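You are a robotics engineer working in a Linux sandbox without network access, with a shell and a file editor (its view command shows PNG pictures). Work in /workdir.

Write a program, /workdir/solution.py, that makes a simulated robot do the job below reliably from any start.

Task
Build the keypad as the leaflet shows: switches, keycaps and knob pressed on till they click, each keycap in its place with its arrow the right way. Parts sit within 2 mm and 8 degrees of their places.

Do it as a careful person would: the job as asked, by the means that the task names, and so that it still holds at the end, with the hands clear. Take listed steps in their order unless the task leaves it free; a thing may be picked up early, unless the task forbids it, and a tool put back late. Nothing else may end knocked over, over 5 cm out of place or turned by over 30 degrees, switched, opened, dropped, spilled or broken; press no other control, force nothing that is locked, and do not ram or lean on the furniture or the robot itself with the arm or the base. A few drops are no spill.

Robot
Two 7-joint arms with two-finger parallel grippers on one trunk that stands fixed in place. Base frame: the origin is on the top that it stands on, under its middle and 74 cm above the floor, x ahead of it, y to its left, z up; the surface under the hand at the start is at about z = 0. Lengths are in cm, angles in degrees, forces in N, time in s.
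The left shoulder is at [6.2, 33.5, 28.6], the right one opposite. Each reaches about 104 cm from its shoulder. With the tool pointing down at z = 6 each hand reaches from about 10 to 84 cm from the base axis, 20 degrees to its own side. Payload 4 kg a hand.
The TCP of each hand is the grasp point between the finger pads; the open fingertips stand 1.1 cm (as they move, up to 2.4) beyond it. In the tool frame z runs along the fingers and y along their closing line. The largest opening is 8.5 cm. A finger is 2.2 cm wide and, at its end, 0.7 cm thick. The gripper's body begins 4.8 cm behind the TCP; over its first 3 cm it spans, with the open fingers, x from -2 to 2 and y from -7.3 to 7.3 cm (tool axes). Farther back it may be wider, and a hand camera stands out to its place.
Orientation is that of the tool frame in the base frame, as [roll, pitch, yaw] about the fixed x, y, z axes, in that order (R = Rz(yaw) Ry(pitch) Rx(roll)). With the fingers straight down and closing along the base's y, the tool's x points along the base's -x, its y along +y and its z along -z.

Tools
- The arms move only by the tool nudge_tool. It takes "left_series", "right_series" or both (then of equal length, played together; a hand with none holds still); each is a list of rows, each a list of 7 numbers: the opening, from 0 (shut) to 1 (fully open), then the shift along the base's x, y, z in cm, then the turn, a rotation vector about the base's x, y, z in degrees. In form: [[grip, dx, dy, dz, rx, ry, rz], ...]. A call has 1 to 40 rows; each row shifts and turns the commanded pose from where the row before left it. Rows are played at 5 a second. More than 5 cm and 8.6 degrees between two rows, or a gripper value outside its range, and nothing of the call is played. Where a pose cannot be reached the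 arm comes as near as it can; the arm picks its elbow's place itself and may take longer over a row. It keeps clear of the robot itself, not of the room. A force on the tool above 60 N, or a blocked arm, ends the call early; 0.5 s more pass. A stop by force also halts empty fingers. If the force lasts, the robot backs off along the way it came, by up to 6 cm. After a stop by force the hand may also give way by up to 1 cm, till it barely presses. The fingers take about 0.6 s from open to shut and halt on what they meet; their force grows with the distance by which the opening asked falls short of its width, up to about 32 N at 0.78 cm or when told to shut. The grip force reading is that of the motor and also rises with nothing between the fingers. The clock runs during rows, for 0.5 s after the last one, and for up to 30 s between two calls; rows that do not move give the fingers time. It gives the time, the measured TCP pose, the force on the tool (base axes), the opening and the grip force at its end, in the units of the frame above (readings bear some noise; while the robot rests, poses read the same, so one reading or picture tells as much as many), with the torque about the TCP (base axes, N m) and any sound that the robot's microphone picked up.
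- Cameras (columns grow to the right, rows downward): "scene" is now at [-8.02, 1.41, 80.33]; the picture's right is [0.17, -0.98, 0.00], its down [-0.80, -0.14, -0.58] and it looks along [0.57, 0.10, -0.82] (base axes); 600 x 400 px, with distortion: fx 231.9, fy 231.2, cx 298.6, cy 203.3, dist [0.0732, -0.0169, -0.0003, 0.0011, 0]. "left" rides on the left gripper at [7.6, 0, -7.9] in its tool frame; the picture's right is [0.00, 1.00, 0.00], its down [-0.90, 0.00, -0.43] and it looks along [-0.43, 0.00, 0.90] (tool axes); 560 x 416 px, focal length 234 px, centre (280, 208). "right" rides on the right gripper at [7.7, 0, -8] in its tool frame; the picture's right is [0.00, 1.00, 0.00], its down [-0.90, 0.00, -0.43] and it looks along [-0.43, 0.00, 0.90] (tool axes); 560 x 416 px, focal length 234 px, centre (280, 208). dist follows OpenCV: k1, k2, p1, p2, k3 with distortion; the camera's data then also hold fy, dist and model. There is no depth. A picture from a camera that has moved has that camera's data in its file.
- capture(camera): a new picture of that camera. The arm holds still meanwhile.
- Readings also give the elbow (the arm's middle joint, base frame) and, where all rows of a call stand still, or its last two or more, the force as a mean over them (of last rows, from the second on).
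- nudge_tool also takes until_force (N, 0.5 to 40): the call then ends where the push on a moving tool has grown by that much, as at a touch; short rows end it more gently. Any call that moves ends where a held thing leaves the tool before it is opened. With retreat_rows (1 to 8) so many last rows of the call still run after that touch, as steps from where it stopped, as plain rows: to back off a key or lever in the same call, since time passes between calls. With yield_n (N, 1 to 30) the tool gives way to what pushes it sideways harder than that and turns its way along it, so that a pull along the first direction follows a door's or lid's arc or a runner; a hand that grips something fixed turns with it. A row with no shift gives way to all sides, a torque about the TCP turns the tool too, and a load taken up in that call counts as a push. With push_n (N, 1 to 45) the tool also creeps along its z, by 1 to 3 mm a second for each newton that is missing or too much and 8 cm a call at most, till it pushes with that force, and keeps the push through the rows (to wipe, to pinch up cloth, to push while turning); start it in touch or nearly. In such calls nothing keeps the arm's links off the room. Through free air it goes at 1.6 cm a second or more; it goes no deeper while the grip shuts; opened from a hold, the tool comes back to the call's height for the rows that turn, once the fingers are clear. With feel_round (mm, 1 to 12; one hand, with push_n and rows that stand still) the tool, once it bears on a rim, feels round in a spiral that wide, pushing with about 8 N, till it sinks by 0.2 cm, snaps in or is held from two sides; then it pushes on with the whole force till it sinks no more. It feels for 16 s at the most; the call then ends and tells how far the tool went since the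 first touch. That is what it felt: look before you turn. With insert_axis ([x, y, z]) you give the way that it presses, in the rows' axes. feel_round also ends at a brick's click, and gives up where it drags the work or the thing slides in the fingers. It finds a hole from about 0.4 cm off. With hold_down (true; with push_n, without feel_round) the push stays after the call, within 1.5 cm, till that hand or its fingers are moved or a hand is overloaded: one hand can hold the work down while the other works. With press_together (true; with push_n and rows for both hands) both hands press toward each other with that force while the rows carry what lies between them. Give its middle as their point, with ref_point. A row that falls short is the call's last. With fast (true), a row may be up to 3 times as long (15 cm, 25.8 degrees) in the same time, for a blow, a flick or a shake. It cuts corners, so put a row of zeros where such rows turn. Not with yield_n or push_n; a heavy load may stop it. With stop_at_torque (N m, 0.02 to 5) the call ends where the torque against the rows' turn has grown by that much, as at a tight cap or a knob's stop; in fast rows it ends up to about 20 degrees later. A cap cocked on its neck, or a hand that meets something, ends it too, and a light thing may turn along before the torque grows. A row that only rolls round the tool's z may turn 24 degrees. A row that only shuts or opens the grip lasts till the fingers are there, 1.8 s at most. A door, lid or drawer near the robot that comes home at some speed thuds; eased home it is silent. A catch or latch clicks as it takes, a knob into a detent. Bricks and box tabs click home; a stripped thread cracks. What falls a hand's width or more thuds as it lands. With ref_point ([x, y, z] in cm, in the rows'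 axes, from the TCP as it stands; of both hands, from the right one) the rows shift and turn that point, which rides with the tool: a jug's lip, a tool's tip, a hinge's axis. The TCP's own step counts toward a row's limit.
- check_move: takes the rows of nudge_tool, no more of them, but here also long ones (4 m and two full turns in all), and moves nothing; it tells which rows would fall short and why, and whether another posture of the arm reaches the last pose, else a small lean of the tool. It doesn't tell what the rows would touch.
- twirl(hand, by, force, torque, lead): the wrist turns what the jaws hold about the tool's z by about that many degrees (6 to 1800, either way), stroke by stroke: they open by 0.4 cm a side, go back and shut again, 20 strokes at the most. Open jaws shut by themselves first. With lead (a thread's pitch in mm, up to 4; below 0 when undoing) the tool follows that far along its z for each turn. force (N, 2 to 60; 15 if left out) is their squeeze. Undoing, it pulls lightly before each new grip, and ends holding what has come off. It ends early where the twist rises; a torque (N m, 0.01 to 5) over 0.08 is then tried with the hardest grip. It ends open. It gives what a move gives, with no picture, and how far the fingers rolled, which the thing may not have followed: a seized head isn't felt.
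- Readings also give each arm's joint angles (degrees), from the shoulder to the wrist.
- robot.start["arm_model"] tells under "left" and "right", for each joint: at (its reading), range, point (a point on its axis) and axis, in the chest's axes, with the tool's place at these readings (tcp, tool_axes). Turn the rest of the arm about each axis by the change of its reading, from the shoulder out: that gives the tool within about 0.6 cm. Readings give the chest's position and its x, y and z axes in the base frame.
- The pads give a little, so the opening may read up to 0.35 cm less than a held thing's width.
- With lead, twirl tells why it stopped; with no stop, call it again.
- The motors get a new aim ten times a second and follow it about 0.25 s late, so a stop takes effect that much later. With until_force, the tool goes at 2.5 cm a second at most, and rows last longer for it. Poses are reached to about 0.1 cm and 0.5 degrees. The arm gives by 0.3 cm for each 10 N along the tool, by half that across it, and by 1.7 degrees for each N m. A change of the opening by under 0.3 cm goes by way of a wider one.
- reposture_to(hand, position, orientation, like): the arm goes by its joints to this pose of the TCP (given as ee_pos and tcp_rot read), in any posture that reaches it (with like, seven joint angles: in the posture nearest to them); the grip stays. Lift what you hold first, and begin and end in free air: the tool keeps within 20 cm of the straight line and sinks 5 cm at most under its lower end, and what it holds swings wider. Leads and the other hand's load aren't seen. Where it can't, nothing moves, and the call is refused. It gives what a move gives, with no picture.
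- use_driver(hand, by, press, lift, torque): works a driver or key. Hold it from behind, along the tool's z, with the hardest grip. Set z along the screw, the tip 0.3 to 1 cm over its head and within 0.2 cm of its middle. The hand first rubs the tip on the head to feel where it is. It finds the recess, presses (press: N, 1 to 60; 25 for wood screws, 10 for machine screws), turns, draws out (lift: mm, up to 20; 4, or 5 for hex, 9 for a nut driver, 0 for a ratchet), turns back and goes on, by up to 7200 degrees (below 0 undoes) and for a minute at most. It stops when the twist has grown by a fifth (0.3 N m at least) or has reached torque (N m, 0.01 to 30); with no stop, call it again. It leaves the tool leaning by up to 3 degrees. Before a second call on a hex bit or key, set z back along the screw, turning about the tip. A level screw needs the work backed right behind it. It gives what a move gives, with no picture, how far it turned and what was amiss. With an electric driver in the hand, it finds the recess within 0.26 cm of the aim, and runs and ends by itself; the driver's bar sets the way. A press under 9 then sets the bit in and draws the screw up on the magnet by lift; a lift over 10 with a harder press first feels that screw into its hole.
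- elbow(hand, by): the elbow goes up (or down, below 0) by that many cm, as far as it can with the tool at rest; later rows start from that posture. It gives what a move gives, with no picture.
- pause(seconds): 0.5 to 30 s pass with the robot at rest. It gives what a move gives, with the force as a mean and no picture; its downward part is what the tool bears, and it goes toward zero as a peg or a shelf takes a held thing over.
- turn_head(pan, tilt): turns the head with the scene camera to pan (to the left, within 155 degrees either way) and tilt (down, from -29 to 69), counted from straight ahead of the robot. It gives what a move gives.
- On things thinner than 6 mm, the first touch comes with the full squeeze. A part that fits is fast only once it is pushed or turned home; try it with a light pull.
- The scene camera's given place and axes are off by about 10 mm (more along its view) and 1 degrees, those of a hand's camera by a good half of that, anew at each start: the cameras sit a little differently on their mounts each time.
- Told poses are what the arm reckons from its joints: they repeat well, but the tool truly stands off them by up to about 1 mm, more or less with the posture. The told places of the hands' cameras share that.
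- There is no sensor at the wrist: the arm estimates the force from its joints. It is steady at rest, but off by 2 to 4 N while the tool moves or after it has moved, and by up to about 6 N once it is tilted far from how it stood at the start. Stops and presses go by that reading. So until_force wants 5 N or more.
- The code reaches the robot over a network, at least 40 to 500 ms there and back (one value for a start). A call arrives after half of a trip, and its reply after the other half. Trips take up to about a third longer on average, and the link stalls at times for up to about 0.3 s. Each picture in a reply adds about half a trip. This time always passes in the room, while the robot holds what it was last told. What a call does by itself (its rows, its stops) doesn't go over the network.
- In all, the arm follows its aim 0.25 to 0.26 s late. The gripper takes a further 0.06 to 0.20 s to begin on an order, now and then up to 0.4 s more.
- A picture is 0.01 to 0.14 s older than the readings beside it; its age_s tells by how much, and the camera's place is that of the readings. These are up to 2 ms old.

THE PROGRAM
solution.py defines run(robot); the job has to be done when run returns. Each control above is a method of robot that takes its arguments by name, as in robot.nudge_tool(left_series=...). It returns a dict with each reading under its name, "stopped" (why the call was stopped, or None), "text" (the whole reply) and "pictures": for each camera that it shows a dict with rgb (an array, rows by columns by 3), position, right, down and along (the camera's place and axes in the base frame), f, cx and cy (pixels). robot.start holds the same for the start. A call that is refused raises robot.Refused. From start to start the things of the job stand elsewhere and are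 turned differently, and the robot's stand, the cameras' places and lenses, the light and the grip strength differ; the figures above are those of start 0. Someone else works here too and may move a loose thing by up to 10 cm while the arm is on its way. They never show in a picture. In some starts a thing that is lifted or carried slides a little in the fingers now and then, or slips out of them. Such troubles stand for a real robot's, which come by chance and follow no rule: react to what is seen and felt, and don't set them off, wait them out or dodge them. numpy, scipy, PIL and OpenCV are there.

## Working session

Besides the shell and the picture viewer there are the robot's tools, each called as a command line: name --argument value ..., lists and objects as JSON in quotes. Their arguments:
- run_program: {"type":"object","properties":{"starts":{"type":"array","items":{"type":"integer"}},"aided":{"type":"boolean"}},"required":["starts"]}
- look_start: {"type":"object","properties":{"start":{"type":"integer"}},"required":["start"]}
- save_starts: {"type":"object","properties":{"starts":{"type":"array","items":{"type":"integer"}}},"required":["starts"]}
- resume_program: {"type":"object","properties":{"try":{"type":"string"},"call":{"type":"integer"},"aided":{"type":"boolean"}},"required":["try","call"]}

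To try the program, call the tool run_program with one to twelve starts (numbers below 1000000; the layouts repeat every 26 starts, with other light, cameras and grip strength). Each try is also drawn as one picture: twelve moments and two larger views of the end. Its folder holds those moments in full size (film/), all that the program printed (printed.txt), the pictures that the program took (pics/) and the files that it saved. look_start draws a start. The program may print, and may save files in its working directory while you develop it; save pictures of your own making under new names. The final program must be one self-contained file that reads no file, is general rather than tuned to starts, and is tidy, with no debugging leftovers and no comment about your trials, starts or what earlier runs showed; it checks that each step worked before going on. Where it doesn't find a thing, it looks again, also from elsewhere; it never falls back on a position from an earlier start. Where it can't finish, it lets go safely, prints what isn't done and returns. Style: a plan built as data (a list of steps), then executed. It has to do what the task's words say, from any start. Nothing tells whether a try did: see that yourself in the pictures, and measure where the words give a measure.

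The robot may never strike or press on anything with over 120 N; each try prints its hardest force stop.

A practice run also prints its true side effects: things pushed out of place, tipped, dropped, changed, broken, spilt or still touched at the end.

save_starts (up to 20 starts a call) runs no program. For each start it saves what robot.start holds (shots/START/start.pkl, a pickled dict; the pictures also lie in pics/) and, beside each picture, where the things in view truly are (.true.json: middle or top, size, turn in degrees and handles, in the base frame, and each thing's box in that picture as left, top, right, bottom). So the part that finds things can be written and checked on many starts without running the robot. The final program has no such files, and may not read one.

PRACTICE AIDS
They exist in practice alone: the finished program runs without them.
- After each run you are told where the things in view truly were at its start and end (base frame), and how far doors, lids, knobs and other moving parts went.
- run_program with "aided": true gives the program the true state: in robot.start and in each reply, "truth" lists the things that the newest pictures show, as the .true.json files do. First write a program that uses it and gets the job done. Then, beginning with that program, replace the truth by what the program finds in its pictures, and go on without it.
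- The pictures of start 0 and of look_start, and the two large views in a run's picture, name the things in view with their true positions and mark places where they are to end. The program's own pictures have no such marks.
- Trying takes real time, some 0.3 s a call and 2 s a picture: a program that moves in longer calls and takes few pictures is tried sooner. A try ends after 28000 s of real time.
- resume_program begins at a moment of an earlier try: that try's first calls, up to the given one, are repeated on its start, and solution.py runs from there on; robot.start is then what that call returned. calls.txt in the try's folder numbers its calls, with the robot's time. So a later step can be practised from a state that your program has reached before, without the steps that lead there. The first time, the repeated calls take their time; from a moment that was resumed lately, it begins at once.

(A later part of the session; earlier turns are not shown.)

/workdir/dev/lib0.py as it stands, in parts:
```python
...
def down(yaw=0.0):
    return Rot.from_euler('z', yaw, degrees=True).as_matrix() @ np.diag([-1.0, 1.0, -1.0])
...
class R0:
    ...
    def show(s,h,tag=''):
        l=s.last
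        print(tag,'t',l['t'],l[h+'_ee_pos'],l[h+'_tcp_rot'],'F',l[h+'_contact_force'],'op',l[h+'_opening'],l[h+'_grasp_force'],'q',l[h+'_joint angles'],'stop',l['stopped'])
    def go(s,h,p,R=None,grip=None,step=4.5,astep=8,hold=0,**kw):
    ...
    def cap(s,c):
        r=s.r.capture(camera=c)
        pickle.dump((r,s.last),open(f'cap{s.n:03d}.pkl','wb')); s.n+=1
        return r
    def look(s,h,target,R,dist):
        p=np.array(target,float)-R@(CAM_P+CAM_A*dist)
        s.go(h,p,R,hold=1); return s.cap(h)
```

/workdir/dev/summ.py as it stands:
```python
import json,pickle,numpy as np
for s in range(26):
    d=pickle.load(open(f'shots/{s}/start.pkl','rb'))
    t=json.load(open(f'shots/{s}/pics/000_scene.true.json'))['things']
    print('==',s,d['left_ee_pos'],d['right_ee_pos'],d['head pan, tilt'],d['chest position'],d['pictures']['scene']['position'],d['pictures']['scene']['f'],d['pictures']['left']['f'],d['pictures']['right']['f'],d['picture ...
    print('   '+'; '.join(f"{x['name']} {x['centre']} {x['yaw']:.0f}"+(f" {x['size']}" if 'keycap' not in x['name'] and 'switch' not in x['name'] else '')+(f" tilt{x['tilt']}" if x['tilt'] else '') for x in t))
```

```bash
cd /workdir/runs/004_start1; ls . pics film; cat printed.txt | cut -c1-1500 | head -70; cat calls.txt | cut -c1-200 | head
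```

```text
.:
calls.txt
cap000.pkl
cap001.pkl
cap002.pkl
cap003.pkl
cap004.pkl
cap005.pkl
cap006.pkl
cap007.pkl
cap008.pkl
cap009.pkl
cap010.pkl
film
film.png
pics
printed.txt
solution.py

film:
00_0s.png
01_0s.png
02_5s.png
03_5s.png
04_12s.png
05_12s.png
06_18s.png
07_18s.png
08_25s.png
09_25s.png
10_27s.png
11_27s.png

pics:
000_left.json
000_left.png
000_right.json
000_right.png
000_scene.json
000_scene.png
002_right.json
002_right.png
004_right.json
004_right.png
006_right.json
006_right.png
009_right.json
009_right.png
011_right.json
011_right.png
015_right.json
015_right.png
018_right.json
018_right.png
021_right.json
021_right.png
023_right.json
023_right.png
027_left.json
027_left.png
029_left.json
029_left.png
[{'name': 'keypad case', 'centre': [21.9, 9.2, 1.9], 'size': [23.0, 5.4, 3.7], 'yaw': -19.0, 'tilt': 0, 'foot_top_z': [0.0, 3.7]}, {'name': 'key switch', 'centre': [20.7, 44.2, 1.8], 'size': [1.6, 1.6, 2.0], 'yaw': -90.0, 'tilt': 0, 'foot_top_z': [0.8, 2.8]}, {'name': 'blue keycap', 'centre': [29.3, -19.4, 0.6], 'size': [2.0, 2.0, 1.2], 'yaw': -63.0, 'tilt': 0, 'foot_top_z': [0.0, 1.2]}, {'name': 'key switch', 'centre': [20.7, 40.0, 1.8], 'size': [1.6, 1.6, 2.0], 'yaw': -90.0, 'tilt': 0, 'foot_top_z': [0.8, 2.8]}, {'name': 'green keycap', 'centre': [22.3, -2.2, 0.6], 'size': [2.0, 2.0, 1.2], 'yaw': -121.0, 'tilt': 0, 'foot_top_z': [0.0, 1.2]}, {'name': 'key switch', 'centre': [34.5, 22.3, 1.0], 'size': [1.6, 1.6, 2.0], 'yaw': -148.0, 'tilt': 0, 'foot_top_z': [0.0, 2.0]}, {'name': 'orange keycap', 'centre': [29.3, -30.4, 0.6], 'size': [2.0, 2.0, 1.2], 'yaw': -2.0, 'tilt': 0, 'foot_top_z': [0.0, 1.2]}, {'name': 'key switch', 'centre': [29.7, 45.1, 0.8], 'size': [1.6, 1.6, 2.0], 'yaw': -165.0, 'tilt': 92, 'foot_top_z': [0.0, 1.6]}, {'name': 'purple keycap',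 'centre': [16.4, -23.6, 0.6], 'size': [2.0, 2.0, 1.2], 'yaw': -175.0, 'tilt': 0, 'foot_top_z': [0.0, 1.2]}, {'name': 'key switch', 'centre': [25.8, 30.4, 1.0], 'size': [1.6, 1.6, 2.0], 'yaw': 139.0, 'tilt': 0, 'foot_top_z': [0.0, 2.0]}, {'name': 'teal keycap', 'centre': [16.0, -15.4, 0.6], 'size': [2.0, 2.0, 1.2], 'yaw': -72.0, 'tilt': 0, 'foot_top_z': [0.0, 1.2]}, {'name': 'key switch', 'centre': [21.1, 27.0, 1.0], 'size': [
['Refused', 'start']
go t 1.2 [36.45, 6.14, 29.39] [-179.3, 16.2, 174.4] F [-0.2, -1.0, -3.7] op 8.52 0.0 q [59.2, 22.0, -3.2, 83.8, 17.6, 69.6, 106.6] stop None
taken
dict_keys(['stopped', 'text', 'taken', 'truth', 'pictures'])
t: 1.2
left_ee_pos: [51.5, 35.86, 24.58]
left_tcp_rot: [-180.0, 0.1, 180.0]
left_contact_force: [-0.1, -0.1, 0.0]
left_wrist_torque: [0.03, -0.05, -0.02]
left_opening: 8.52
left_grasp_force: 0.1
left_joint angles: [37.8, 35.1, 69.1, 90.7, -33.5, 77.4, -144.7]
left_elbow: [26.11, 18.62, 62.6]
right_ee_pos: [36.45, 6.14, 29.39]
right_tcp_rot: [-179.3, 16.2, 174.4]
right_contact_force: [-0.2, -1.0, -3.7]
right_wrist_torque: [0.13, -0.15, 0.1]
right_opening: 8.52
right_grasp_force: 0.0
right_joint angles: [59.2, 22.0, -3.2, 83.8, 17.6, 69.6, 106.6]
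right_elbow: [14.5, -19.78, 67.58]
right hand out of reach, approached as far as the arm can: row 3 (row 3: the arm would meet the other arm; short by 3.5 cm and 7.0 degrees)
right joints allow a turn about the tool's z of: [50.0, -80.0]
chest position: [0.01, -0.0, 28.58]
chest axes: [[1.0, 0.0, 0.0], [0.0, 1.0, 0.0], [0.0, 0.0, 1.0]]
head pan, tilt: [21.0, 62.8]
dict_keys(['stopped', 'text', 't', 'left_ee_pos', 'left_tcp_rot', 'left_contact_force', 'left_wrist_torque', 'left_opening', 'left_grasp_force', 'left_joint angles', 'left_elbow', 'right_ee_pos', 'right_tcp_rot', 'right_contact_force', 'right_wrist_torque', 'right_opening', 'right_grasp_force', 'right_joint angles', 'right_elbow', 'right hand out of reach, approached as far as the arm can', "right joints allow a turn about the tool's z of", 'chest position', 'chest axes', 'head pan, tilt', 'truth', 'pictures']) dict_keys([])
go t 2.2 [36.48, 6.27, 29.37] [-179.4, 16.3, 174.4] F [-0.2, -1.0, -2.7] op 8.52 0.1 q [59.2, 22.1, -3.3, 83.6, 17.6, 69.5, 106.6] stop None
go t 3.8 [45.03, 0.36, 26.41] [-179.8, 30.0, 169.1] F [-1.1, 1.2, -3.3] op 8.52 0.0 q [58.9, 21.7, 3.1, 95.6, 32.8, 55.1, 95.6] stop None
go t 5.4 [40.47, 1.29, 17.54] [179.8, 29.9, 168.8] F [-1.1, -0.1, -2.0] op 8.52 0.2 q [67.0, 27.0, 6.3, 106.7, 38.5, 43.6, 79.6] stop None
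go t 7.6 [44.72, 22.92, 17.43] [-179.9, 30.0, 168.9] F [-0.9, 0.4, -2.8] op 8.52 0.2 q [68.9, 52.9, 2.0, 55.1, 30.1, 68.7, 90.8] stop None
go t 9.8 [29.99, 4.89, 20.08] [179.8, 0.0, -180.0] F [0.9, -0.3, -2.0] op 8.52 0.1 q [46.4, 25.9, -16.0, 95.0, 7.9, 60.1, 115.2] stop None
go t 12.4 [22.03, 9.65, 9.36] [-179.9, -0.3, -108.9] F [0.7, 0.1, -2.4] op 8.52 0.1 q [49.1, 39.2, -31.1, 100.8, 26.4, 47.7, 158.4] stop None
go t 15.0 [24.98, -5.03, 15.06] [179.9, 0.6, 179.9] F [-0.1, 0.2, -4.5] op 8.52 0.2 q [42.2, 17.8, -17.2, 119.7, 8.2, 43.2, 115.4] stop None
go t 16.6 [30.94, -17.0, 5.69] [-179.9, -0.1, -179.9] F [0.9, -0.5, -3.0] op 8.52 0.0 q [24.2, 27.4, -10.7, 132.9, 14.1, 20.9, 133.1] stop None
go t 18.4 [23.07, -18.18, 5.76] [-179.8, 0.0, -179.8] F [0.2, 0.3, -2.0] op 8.52 0.1 q [31.0, 23.3, -12.6, 145.1, 23.0, 13.2, 115.1] stop None
go t 20.4 [29.69, -0.94, 5.74] [179.8, -0.2, 179.7] F [2.2, -1.0, -2.1] op 8.52 0.2 q [40.4, 35.6, -17.9, 114.2, 18.6, 33.0, 108.7] stop None
go t 22.3 [29.92, -20.07, 19.99] [179.9, 0.1, -179.7] F [2.0, -0.8, -3.5] op 8.52 0.1 q [5.0, 4.6, -24.4, 124.5, 2.3, 51.2, 149.4] stop None
go t 24.6 [28.23, 43.01, 6.64] [-180.0, 0.2, -179.9] F [-1.7, 0.6, 0.4] op 8.52 0.0 q [11.3, 26.5, 47.5, 143.3, -48.7, 26.1, -101.4] stop None
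go t 26.5 [27.82, 40.36, 6.41] [179.7, 0.0, -179.9] F [-1.1, 0.8, 0.0] op 8.52 0.1 q [-5.6, 21.3, 16.4, 145.0, -21.8, 15.4, -138.0] stop None
1 1.2 s nudge_tool
2 1.4 s capture
3 2.2 s nudge_tool
4 2.3 s capture
5 3.8 s nudge_tool
6 3.9 s capture
7 5.4 s nudge_tool
8 5.5 s capture
9 7.6 s nudge_tool
10 7.7 s capture
```

```bash
cd /workdir; cat > dev/grid.py <<'E'
import sys,cv2,numpy as np,glob
# grid.py out cols scale rot files...
out,cols,sc,rot=sys.argv[1],int(sys.argv[2]),float(sys.argv[3]),int(sys.argv[4])
ims=[]
for f in sys.argv[5:]:
    im=cv2.imread(f)
    if rot: im=im[::-1,::-1]
    im=cv2.resize(im,(int(560*sc),int(416*sc)),interpolation=cv2.INTER_CUBIC if sc>1 else cv2.INTER_AREA)
    cv2.putText(im,f.split('/')[-1][:-4],(3,14),0,0.5,(0,255,255),1)
    ims.append(im)
while len(ims)%cols: ims.append(ims[0]*0)
cv2.imwrite(out,np.vstack([np.hstack(ims[i:i+cols]) for i in range(0,len(ims),cols)]))
E
python3 dev/grid.py dev/g.png 2 1.7 1 $(ls runs/004_start1/pics/*right.png | sed -n 2,5p)
```

```text
(no output)
```

View /workdir/dev/g.png

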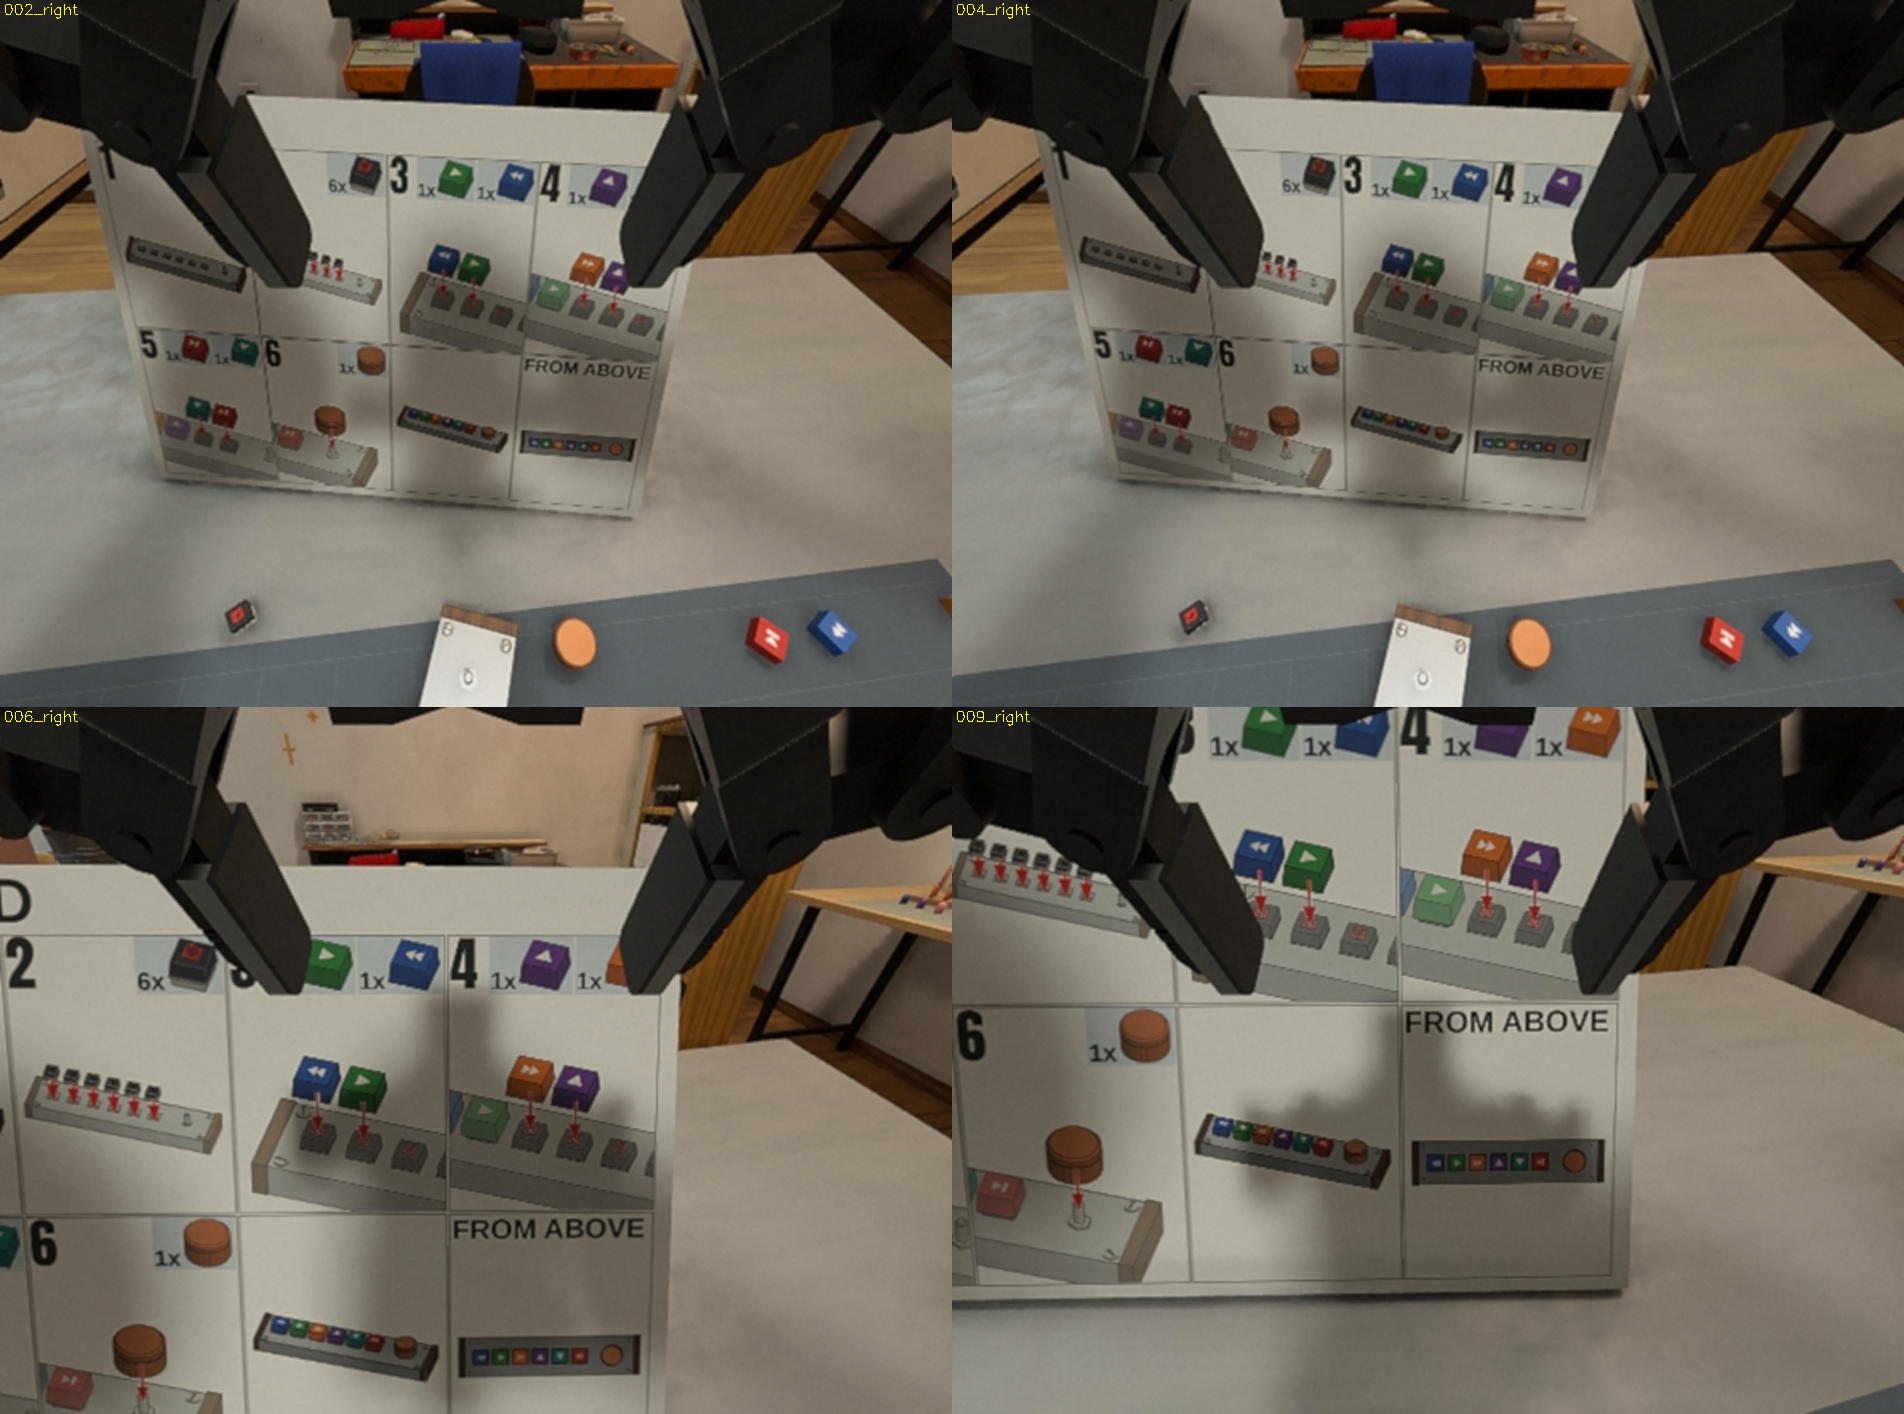

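```bash
cd /workdir; P=runs/004_start1/pics; python3 dev/grid.py dev/g.png 2 1.7 1 $P/011_right.png $P/015_right.png $P/018_right.png $P/021_right.png $P/023_right.png $P/027_left.png
```

```text
(no output)
```

View /workdir/dev/g.png

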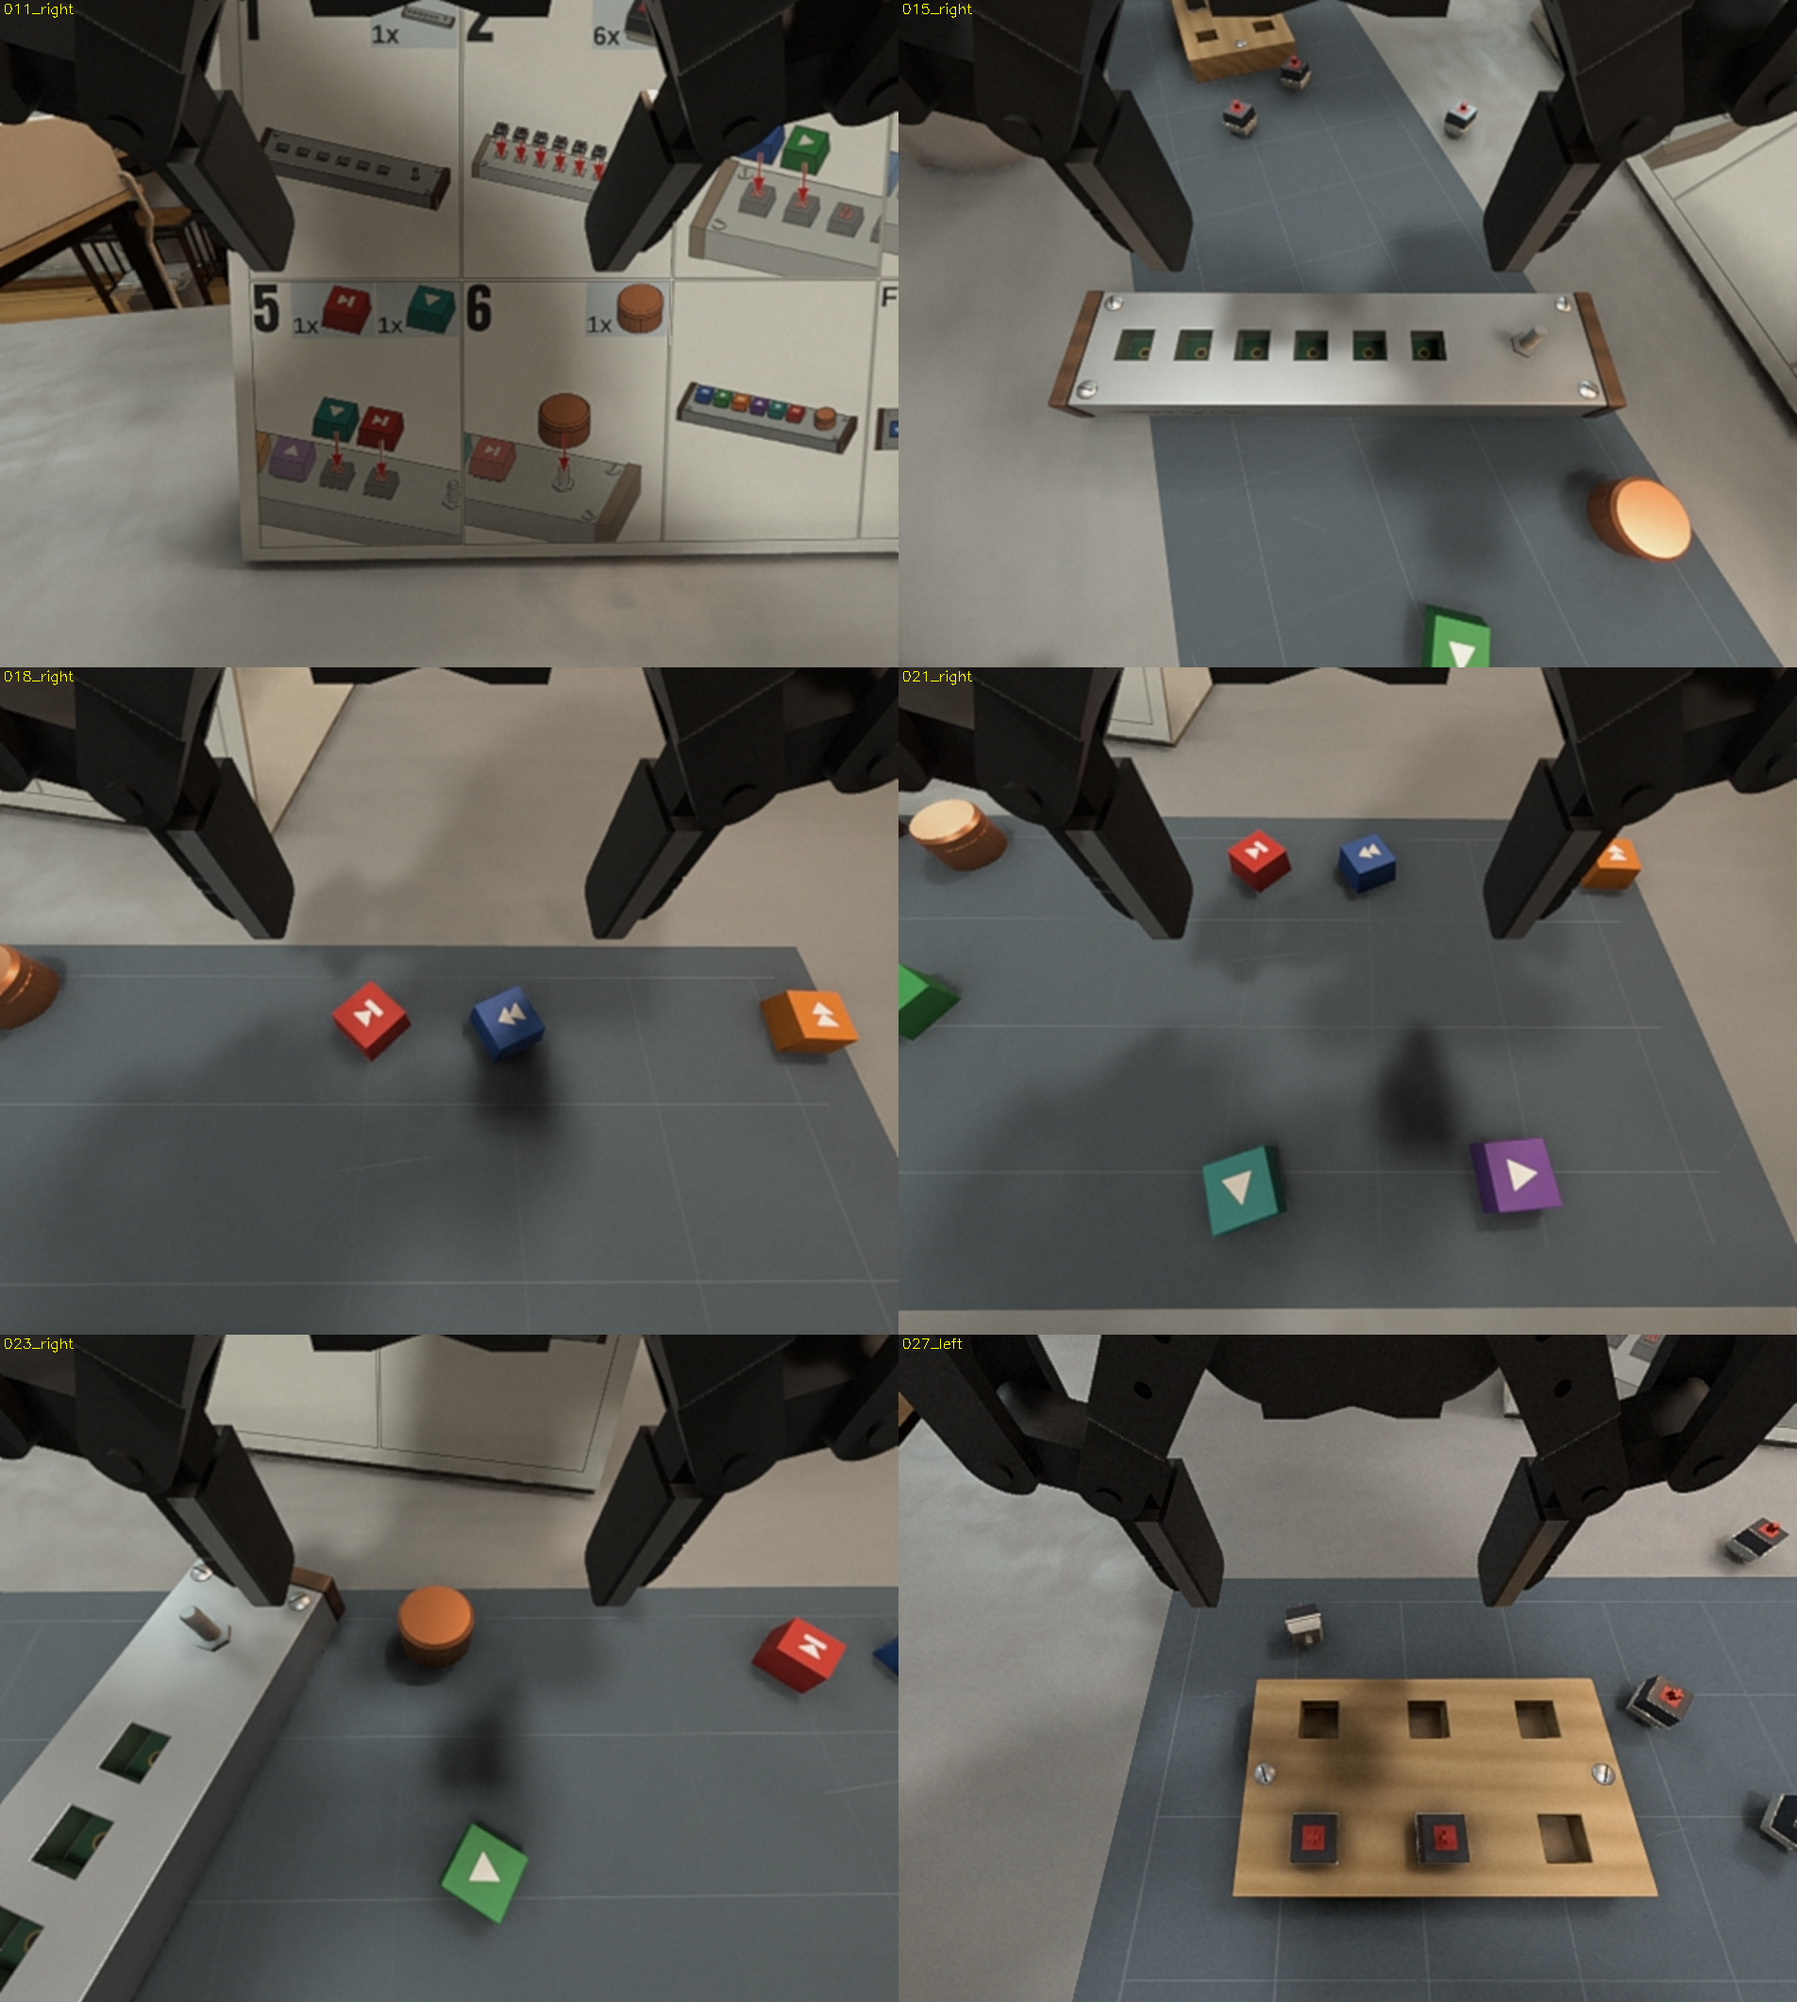

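View /workdir/runs/004_start1/film.png

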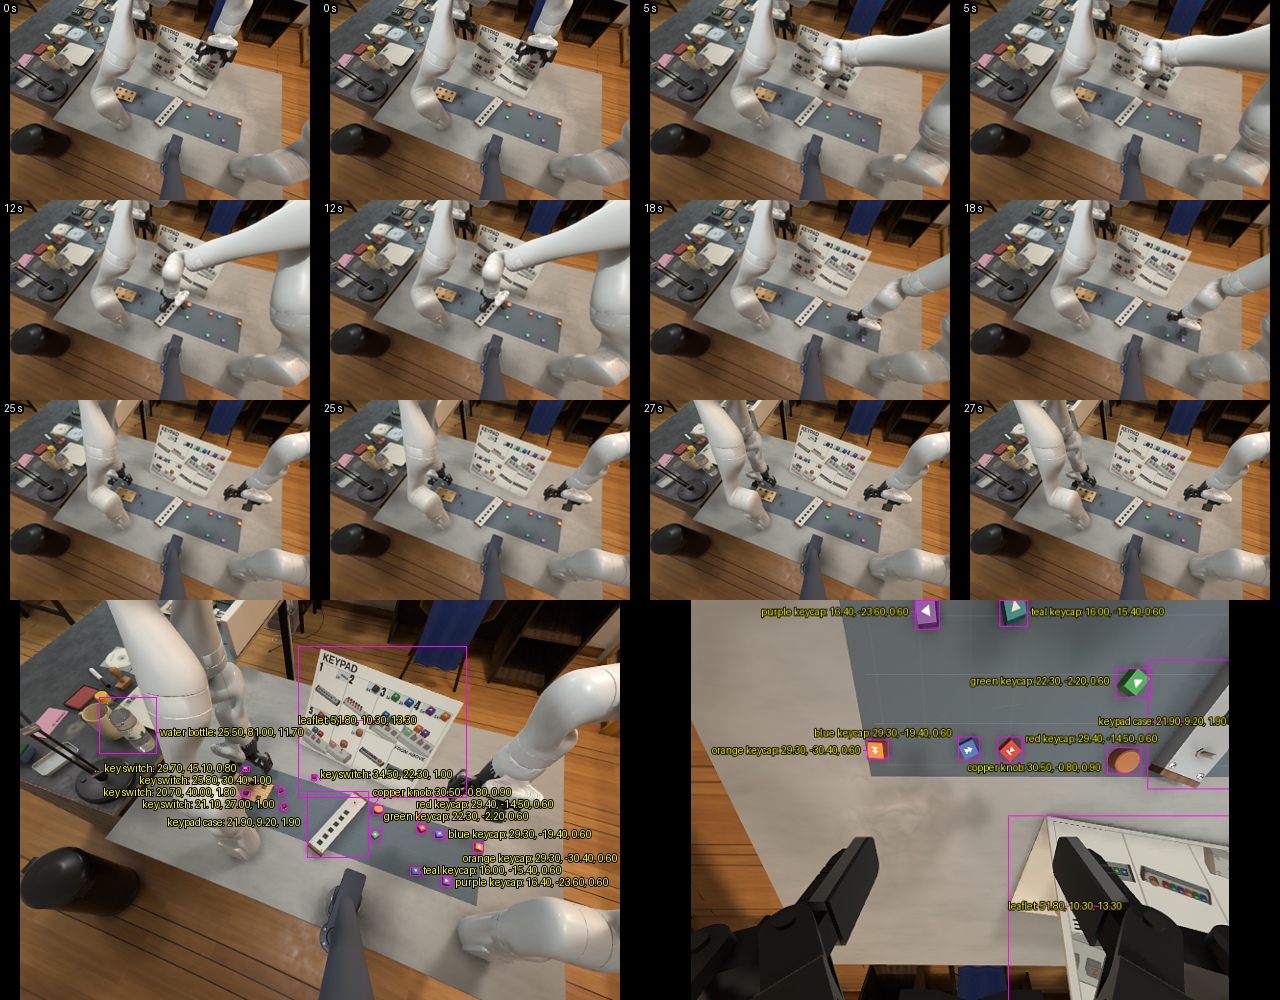

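```bash
cd /workdir
cat dev/lib0.py > solution.py; cat >> solution.py <<'E'
import time
def run(robot):
    b=R0(robot); t0=time.time()
    print(robot.check_move(right_series=[[1,10,0,0,0,0,0],[1,0,0,0,0,0,170]]))
    print(robot.check_move(right_series=[[1,10,0,0,0,0,0],[1,0,0,0,0,0,-170]]))
    print(robot.check_move(right_series=[[1,50,0,0,0,0,0]]))
    b.go('left',[45,45,30]); 
    c=np.array([49.0,2.2,2.2])
    log=[]
    def rep(h,p,R,like=None):
        try:
            kw={} if like is None else {'like':like}
            b.last=robot.reposture_to(hand=h,position=list(map(float,p)),orientation=list(map(float,Rot.from_matrix(R).as_euler('xyz',degrees=True))),**kw)
            b.show(h,'rep'); print([k for k in b.last if k not in robot.start])
        except robot.Refused as e: print('refused',e)
    rep('right',[50,-10,25],down(180),[30,30,0,80,0,70,0])
    print(b.last['text'])
    rep('right',[50,-10,25],down(180),[50,40,40,80,-30,70,0])
    rep('right',[50,-10,25],down(180),[30,30,0,80,0,70,0])
    rep('right',[55,-15,5],down(180),[30,30,0,80,0,70,0])
    rep('right',[55,-15,3],down(180),[30,30,0,80,0,70,0])
    rep('right',[60,-20,8],down(180),[30,30,0,80,0,70,0])
    for g in (1,0.7,0.45,0.2,0):
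        b.go('right',[60,-20,8],down(180),grip=g,hold=4); b.cap('right')
    b.go('right',[55,-10,15],down(180),grip=1)
    for yaw,d,tilt in [(130,18,0),(130,13,0),(85,18,0),(40,16,0),(40,20,20),(130,16,20),(175,18,0),(220,15,0),(220,20,20),(265,18,0),(310,18,0),(310,16,-20)]:
        b.look('right',c,down(yaw)@Rot.from_euler('y',tilt,degrees=True).as_matrix(),d)
    print('real',time.time()-t0)
E
```

```text
(no output)
```

run_program --starts '[22]' --aided true

```text
start 22: the program ran to its end; ended at 57 s after 45 calls; force stops 0; side effects: none; picture: runs/005_start22/film.png
truly, at the start (base frame, cm): keypad case middle [49.0, 2.2, 1.9], turned 40.0 degrees; key switch middle [35.5, -31.9, 1.0], turned 166.0 degrees; blue keycap middle [32.2, 40.4, 0.6], turned 92.0 degrees; key switch middle [30.8, -32.0, 1.0], turned 98.0 degrees; green keycap middle [47.2, 19.7, 0.6], turned 155.0 degrees; key switch middle [46.9, -18.2, 0.8], turned -111.0 degrees; orange keycap middle [41.4, 48.5, 0.6], turned 175.0 degrees; key switch middle [44.5, -43.2, 1.0], turned 117.0 degrees; purple keycap middle [60.7, 32.7, 0.6], turned 96.0 degrees; key switch middle [40.1, -25.0, 1.8], turned 90.0 degrees; teal keycap middle [29.5, 31.9, 0.6], turned -46.0 degrees; key switch middle [40.1, -20.8, 1.8], turned 90.0 degrees; red keycap middle [35.4, 19.0, 0.6], turned -159.0 degrees; copper knob middle [42.1, 16.1, 0.9], turned 3.0 degrees; leaflet middle [16.8, -1.0, 13.3], turned 91.0 degrees
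truly, at the end (base frame, cm): keypad case middle [53.9, -1.4, 1.9], turned 39.0 degrees; key switch middle [35.5, -31.9, 1.0], turned 166.0 degrees; blue keycap middle [32.2, 40.4, 0.6], turned 92.0 degrees; key switch middle [30.8, -32.0, 1.0], turned 98.0 degrees; green keycap middle [47.2, 19.7, 0.6], turned 155.0 degrees; key switch middle [46.9, -18.2, 0.8], turned -111.0 degrees; orange keycap middle [41.4, 48.5, 0.6], turned 175.0 degrees; purple keycap middle [60.7, 32.7, 0.6], turned 96.0 degrees; key switch middle [40.1, -25.0, 1.8], turned 90.0 degrees; teal keycap middle [29.5, 31.9, 0.6], turned -46.0 degrees; key switch middle [40.1, -20.8, 1.8], turned 90.0 degrees; red keycap middle [35.4, 19.0, 0.6], turned -159.0 degrees; copper knob middle [42.1, 16.1, 0.9], turned 3.0 degrees; leaflet middle [16.8, -1.0, 13.3], turned 91.0 degrees
-19.98, 8.07] [179.8, 0.1, 0.0] F [1.9, -1.5, 1.4] op 8.53 0.1 q [20.4, 46.4, 12.4, 80.6, -10.8, 54.3, -5.4] stop None
go t 23.9 [60.0, -19.98, 8.07] [179.8, 0.1, 0.0] F [1.5, -1.2, 1.2] op 6.05 0.1 q [20.4, 46.4, 12.4, 80.6, -10.8, 54.3, -5.4] stop None
go t 25.7 [60.0, -20.02, 7.95] [-179.7, -0.2, 0.0] F [2.0, -0.5, 0.1] op 3.85 0.1 q [20.0, 46.1, 12.1, 81.4, -11.1, 53.4, -5.0] stop None
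go t 27.6 [60.0, -19.98, 7.97] [179.8, -0.2, 0.0] F [0.4, -0.5, 0.1] op 1.73 0.0 q [20.5, 46.2, 12.4, 81.2, -10.8, 53.6, -5.5] stop None
go t 29.4 [60.01, -19.98, 7.97] [179.8, 0.3, 0.0] F [1.0, -0.3, 0.2] op 0.0 23.7 q [20.4, 46.5, 12.4, 80.5, -10.8, 54.5, -5.4] stop None
go t 30.9 [54.99, -10.06, 15.11] [-180.0, -0.6, -0.2] F [0.5, -2.1, -0.7] op 8.53 0.1 q [32.8, 39.0, 13.3, 80.7, -9.2, 60.8, -18.1] stop None
go t 33.1 [49.03, 2.21, 10.42] [-179.7, 0.3, -49.8] F [0.7, 0.8, 0.0] op 8.53 0.1 q [52.3, 45.4, 24.3, 80.3, -20.5, 58.3, -73.5] stop None
go t 34.5 [47.68, 3.79, 6.0] [-179.9, 0.0, -49.7] F [1.7, -1.5, -0.5] op 8.53 0.1 q [54.1, 49.1, 23.2, 82.0, -21.8, 53.3, -74.8] stop None
go t 36.7 [49.0, 2.17, 10.49] [180.0, 0.1, -95.3] F [-0.2, -1.5, -1.1] op 8.53 0.0 q [58.3, 47.5, 35.5, 80.3, -29.3, 61.5, -112.8] stop None
go t 39.0 [49.63, 2.74, 8.71] [179.9, 0.0, -139.9] F [1.9, -1.5, 0.0] op 8.53 0.0 q [62.7, 52.8, 45.8, 79.4, -39.5, 64.3, -151.0] stop None
go t 40.7 [50.95, 3.84, 12.09] [-179.8, -20.0, -140.3] F [1.3, -1.6, 1.2] op 8.53 0.0 q [50.6, 66.7, 42.5, 37.8, -33.6, 103.5, -165.9] stop None
go t 44.1 [47.1, 4.52, 7.97] [179.4, -20.1, -49.4] F [0.4, -0.8, 0.3] op 8.53 0.0 q [70.5, 52.9, 33.8, 77.9, -7.7, 58.0, -93.0] stop None
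go t 46.6 [49.1, 2.14, 10.51] [-179.9, 0.1, -5.3] F [0.1, -0.6, -0.4] op 8.53 0.1 q [44.6, 44.2, 10.2, 79.5, -8.6, 57.0, -37.9] stop None
go t 48.8 [48.08, 1.43, 7.72] [180.0, 0.1, 39.9] F [1.4, -1.3, 0.5] op 8.53 0.0 q [38.1, 45.2, -1.9, 83.3, 1.8, 51.6, -0.6] stop None
go t 50.4 [46.98, 0.53, 12.08] [179.9, -20.3, 40.0] F [0.7, -0.8, 0.0] op 8.53 0.0 q [37.6, 30.8, -2.1, 108.0, 2.6, 21.0, -1.4] stop None
go t 53.0 [48.97, 2.28, 10.55] [-179.9, 0.2, 85.1] F [1.8, 0.2, 0.4] op 8.53 0.1 q [30.6, 45.6, -15.8, 78.4, 13.4, 58.0, 36.0] stop None
go t 55.2 [48.99, 2.15, 10.52] [-179.9, 0.0, 129.8] F [1.0, -0.5, 1.2] op 8.53 0.0 q [24.6, 47.5, -27.2, 78.4, 23.0, 59.6, 73.9] stop None
go t 56.8 [48.11, 3.37, 8.62] [-180.0, 19.9, 129.9] F [-0.7, -0.9, 0.7] op 8.53 0.1 q [43.1, 49.9, -15.6, 77.5, 35.3, 63.8, 57.3] stop None
real 43.18093705177307
```

```bash
cd /workdir; head -50 $(ls -d runs/* | tail -1)/printed.txt | cut -c1-900 | sed "s/'truth'.*//"
```

```text
{'stopped': None, 'text': 'right hand would fall short: row 2 (row 2: joint 6, 7 at its end (1 is at the shoulder); short by 0.2 cm and 104.0 degrees; another posture of the arm reaches the last pose)', 'right hand would fall short': 'row 2 (row 2: joint 6, 7 at its end (1 is at the shoulder); short by 0.2 cm and 104.0 degrees; another posture of the arm reaches the last pose)', 
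{'stopped': None, 'text': 'every row is in reach', 'every row is in reach': '', 
{'stopped': None, 'text': 'right hand would fall short: row 1 (row 1: joint 4 at its end (1 is at the shoulder); short by 22.2 cm and 0.0 degrees; no clear posture reaches the last pose from here)', 'right hand would fall short': 'row 1 (row 1: joint 4 at its end (1 is at the shoulder); short by 22.2 cm and 0.0 degrees; no clear posture reaches the last pose from here)', 
go t 3.1 [45.0, 44.94, 30.04] [180.0, 0.0, -179.9] F [0.5, -1.1, -0.4] op 8.53 0.1 q [-58.1, 24.8, -60.5, 89.5, 21.8, 78.5, 175.4] stop None
rep t 12.1 [50.0, -9.99, 24.96] [-179.9, 0.1, 0.0] F [0.8, -2.4, -0.3] op 8.53 0.0 q [38.6, 28.4, 18.0, 80.6, -9.0, 72.5, -19.9] stop None
[]
t: 12.1
left_ee_pos: [45.0, 44.93, 30.04]
left_tcp_rot: [-179.9, 0.0, -179.9]
left_contact_force: [0.8, 0.1, 1.1]
left_wrist_torque: [-0.16, 0.08, 0.1]
left_opening: 8.53
left_grasp_force: 0.0
left_joint angles: [-58.1, 24.8, -60.5, 89.5, 21.8, 78.5, 175.4]
left_elbow: [14.31, 48.02, 67.0]
right_ee_pos: [50.0, -9.99, 24.96]
right_tcp_rot: [-179.9, 0.1, 0.0]
right_contact_force: [0.8, -2.4, -0.3]
right_wrist_torque: [0.39, 0.18, -0.02]
right_opening: 8.53
right_grasp_force: 0.0
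right_joint angles: [38.6, 28.4, 18.0, 80.6, -9.0, 72.5, -19.9]
right_elbow: [22.08, -20.81, 65.5]
chest position: [0.01, 0.01, 28.59]
chest axes: [[1.0, 0.0, 0.0], [0.0, 1.0, 0.0], [0.0, 0.0, 1.0]]
head pan, tilt: [-0.6, 57.6]
rep t 14.1 [50.01, -9.95, 24.97] [179.8, 0.0, -0.1] F [1.5, -0.6, 0.1] op 8.53 0.1 q [52.8, 31.8, 42.2, 81.0, -21.3, 75.4, -9.6] stop None
[]
rep t 16.0 [50.0, -10.01, 24.99] [179.8, 0.1, -0.1] F [1.5, -0.8, 0.4] op 8.53 0.1 q [38.9, 28.5, 18.3, 80.4, -8.9, 72.7, -20.1] stop None
[]
rep t 18.2 [55.0, -15.04, 5.0] [-179.7, 0.2, -0.1] F [1.4, 0.0, -0.2] op 8.53 0.0 q [31.1, 46.2, 18.9, 90.1, -19.1, 47.1, -4.5] stop None
[]
rep t 19.1 [54.95, -14.98, 2.96] [179.8, 0.2, -0.1] F [0.8, -1.1, 1.7] op 8.53 0.0 q [31.2, 48.3, 18.5, 90.4, -19.4, 44.8, -4.6] stop None
[]
rep t 20.4 [60.0, -20.02, 7.91] [-179.7, 0.1, 0.0] F [1.3, -1.2, 0.9] op 8.53 0.0 q [19.9, 46.4, 12.0, 80.8, -11.1, 54.0, -4.9] stop None
[]
go t 22.1 [60.0, -19.98, 8.07] [179.8, 0.1, 0.0] F [1.9, -1.5, 1.4] op 8.53 0.1 q [20.4, 46.4, 12.4, 80.6, -10.8, 54.3, -5.4] stop None
go t 23.9 [60.0, -19.98, 8.07] [179.8, 0.1, 0.0] F [1.5, -1.2, 1.2] op 6.05 0.1 q [20.4, 46.4, 12.4, 80.6, -10.8, 54.3, -5.4] stop None
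go t 25.7 [60.0, -20.02, 7.95] [-179.7, -0.2, 0.0] F [2.0, -0.5, 0.1] op 3.85 0.1 q [20.0, 46.1, 12.1, 81.4, -11.1, 53.4, -5.0] stop None
go t 27.6 [60.0, -19.98, 7.97] [179.8, -0.2, 0.0] F [0.4, -0.5, 0.1] op 1.73 0.0 q [20.5, 46.2, 12.4, 81.2, -10.8, 53.6, -5.5] stop None
go t 29.4 [60.01, -19.98, 7.97] [179.8, 0.3, 0.0] F [1.0, -0.3, 0.2] op 0.0 23.7 q [20.4, 46.5, 12.4, 80.5, -10.8, 54.5, -5.4] stop None
go t 30.9 [54.99, -10.06, 15.11] [-180.0, -0.6, -0.2] F [0.5, -2.1, -0.7] op 8.53 0.1 q [32.8, 39.0, 13.3, 80.7, -9.2, 60.8, -18.1] stop None
go t 33.1 [49.03, 2.21, 10.42] [-179.7, 0.3, -49.8] F [0.7, 0.8, 0.0] op 8.53 0.1 q [52.3, 45.4, 24.3, 80.3, -20.5, 58.3, -73.5] stop None
go t 34.5 [47.68, 3.79, 6.0] [-179.9, 0.0, -49.7] F [1.7, -1.5, -0.5] op 8.53 0.1 q [54.1, 49.1, 23.2, 82.0, -21.8, 53.3, -74.8] stop None
go t 36.7 [49.0, 2.17, 10.49] [180.0, 0.1, -95.3] F [-0.2, -1.5, -1.1] op 8.53 0.0 q [58.3, 47.5, 35.5, 80.3, -29.3, 61.5, -112.8] stop None
go t 39.0 [49.63, 2.74, 8.71] [179.9, 0.0, -139.9] F [1.9, -1.5, 0.0] op 8.53 0.0 q [62.7, 52.8, 45.8, 79.4, -39.5, 64.3, -151.0] stop None
go t 40.7 [50.95, 3.84, 12.09] [-179.8, -20.0, -140.3] F [1.3, -1.6, 1.2] op 8.53 0.0 q [50.6, 66.7, 42.5, 37.8, -33.6, 103.5, -165.9] stop None
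go t 44.1 [47.1, 4.52, 7.97] [179.4, -20.1, -49.4] F [0.4, -0.8, 0.3] op 8.53 0.0 q [70.5, 52.9, 33.8, 77.9, -7.7, 58.0, -93.0] stop None
go t 46.6 [49.1, 2.14, 10.51] [-179.9, 0.1, -5.3] F [0.1, -0.6, -0.4] op 8.53 0.1 q [44.6, 44.2, 10.2, 79.5, -8.6, 57.0, -37.9] stop None
go t 48.8 [48.08, 1.43, 7.72] [180.0, 0.1, 39.9] F [1.4, -1.3, 0.5] op 8.53 0.0 q [38.1, 45.2, -1.9, 83.3, 1.8, 51.6, -0.6] stop None
```

```bash
cd /workdir; P=runs/005_start22; python3 - <<'E'
import pickle,glob
for f in sorted(glob.glob('runs/005_start22/cap*.pkl')):
    r,l=pickle.load(open(f,'rb'))
    print(f[-7:-4],l['t'],[ (x['centre'],x['yaw'],x.get('box')) for x in r['truth'] if 'case' in x['name']], r['pictures']['right']['age_s'])
E
python3 dev/grid.py dev/g.png 4 0.85 1 $(ls $P/pics/*right.png | sed -n '2p;4,18p')
```

```text
000 22.1 [([49.0, 2.2, 1.9], 40.0, None)] 0.094
001 23.9 [([49.0, 2.2, 1.9], 40.0, None)] 0.084
002 25.7 [([49.0, 2.2, 1.9], 40.0, None)] 0.078
003 27.6 [([49.0, 2.2, 1.9], 40.0, None)] 0.078
004 29.4 [([49.0, 2.2, 1.9], 40.0, None)] 0.088
005 33.1 [([53.9, -1.4, 1.9], 39.0, None)] 0.089
006 34.5 [([53.9, -1.4, 1.9], 39.0, None)] 0.081
007 36.7 [([53.9, -1.4, 1.9], 39.0, None)] 0.083
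008 39.0 [([53.9, -1.4, 1.9], 39.0, None)] 0.082
009 40.7 [([53.9, -1.4, 1.9], 39.0, None)] 0.092
010 44.1 [([53.9, -1.4, 1.9], 39.0, None)] 0.077
011 46.6 [([53.9, -1.4, 1.9], 39.0, None)] 0.065
012 48.8 [([53.9, -1.4, 1.9], 39.0, None)] 0.087
013 50.4 [([53.9, -1.4, 1.9], 39.0, None)] 0.064
014 53.0 [([53.9, -1.4, 1.9], 39.0, None)] 0.076
015 55.2 [([53.9, -1.4, 1.9], 39.0, None)] 0.078
016 56.8 [([53.9, -1.4, 1.9], 39.0, None)] 0.083
```

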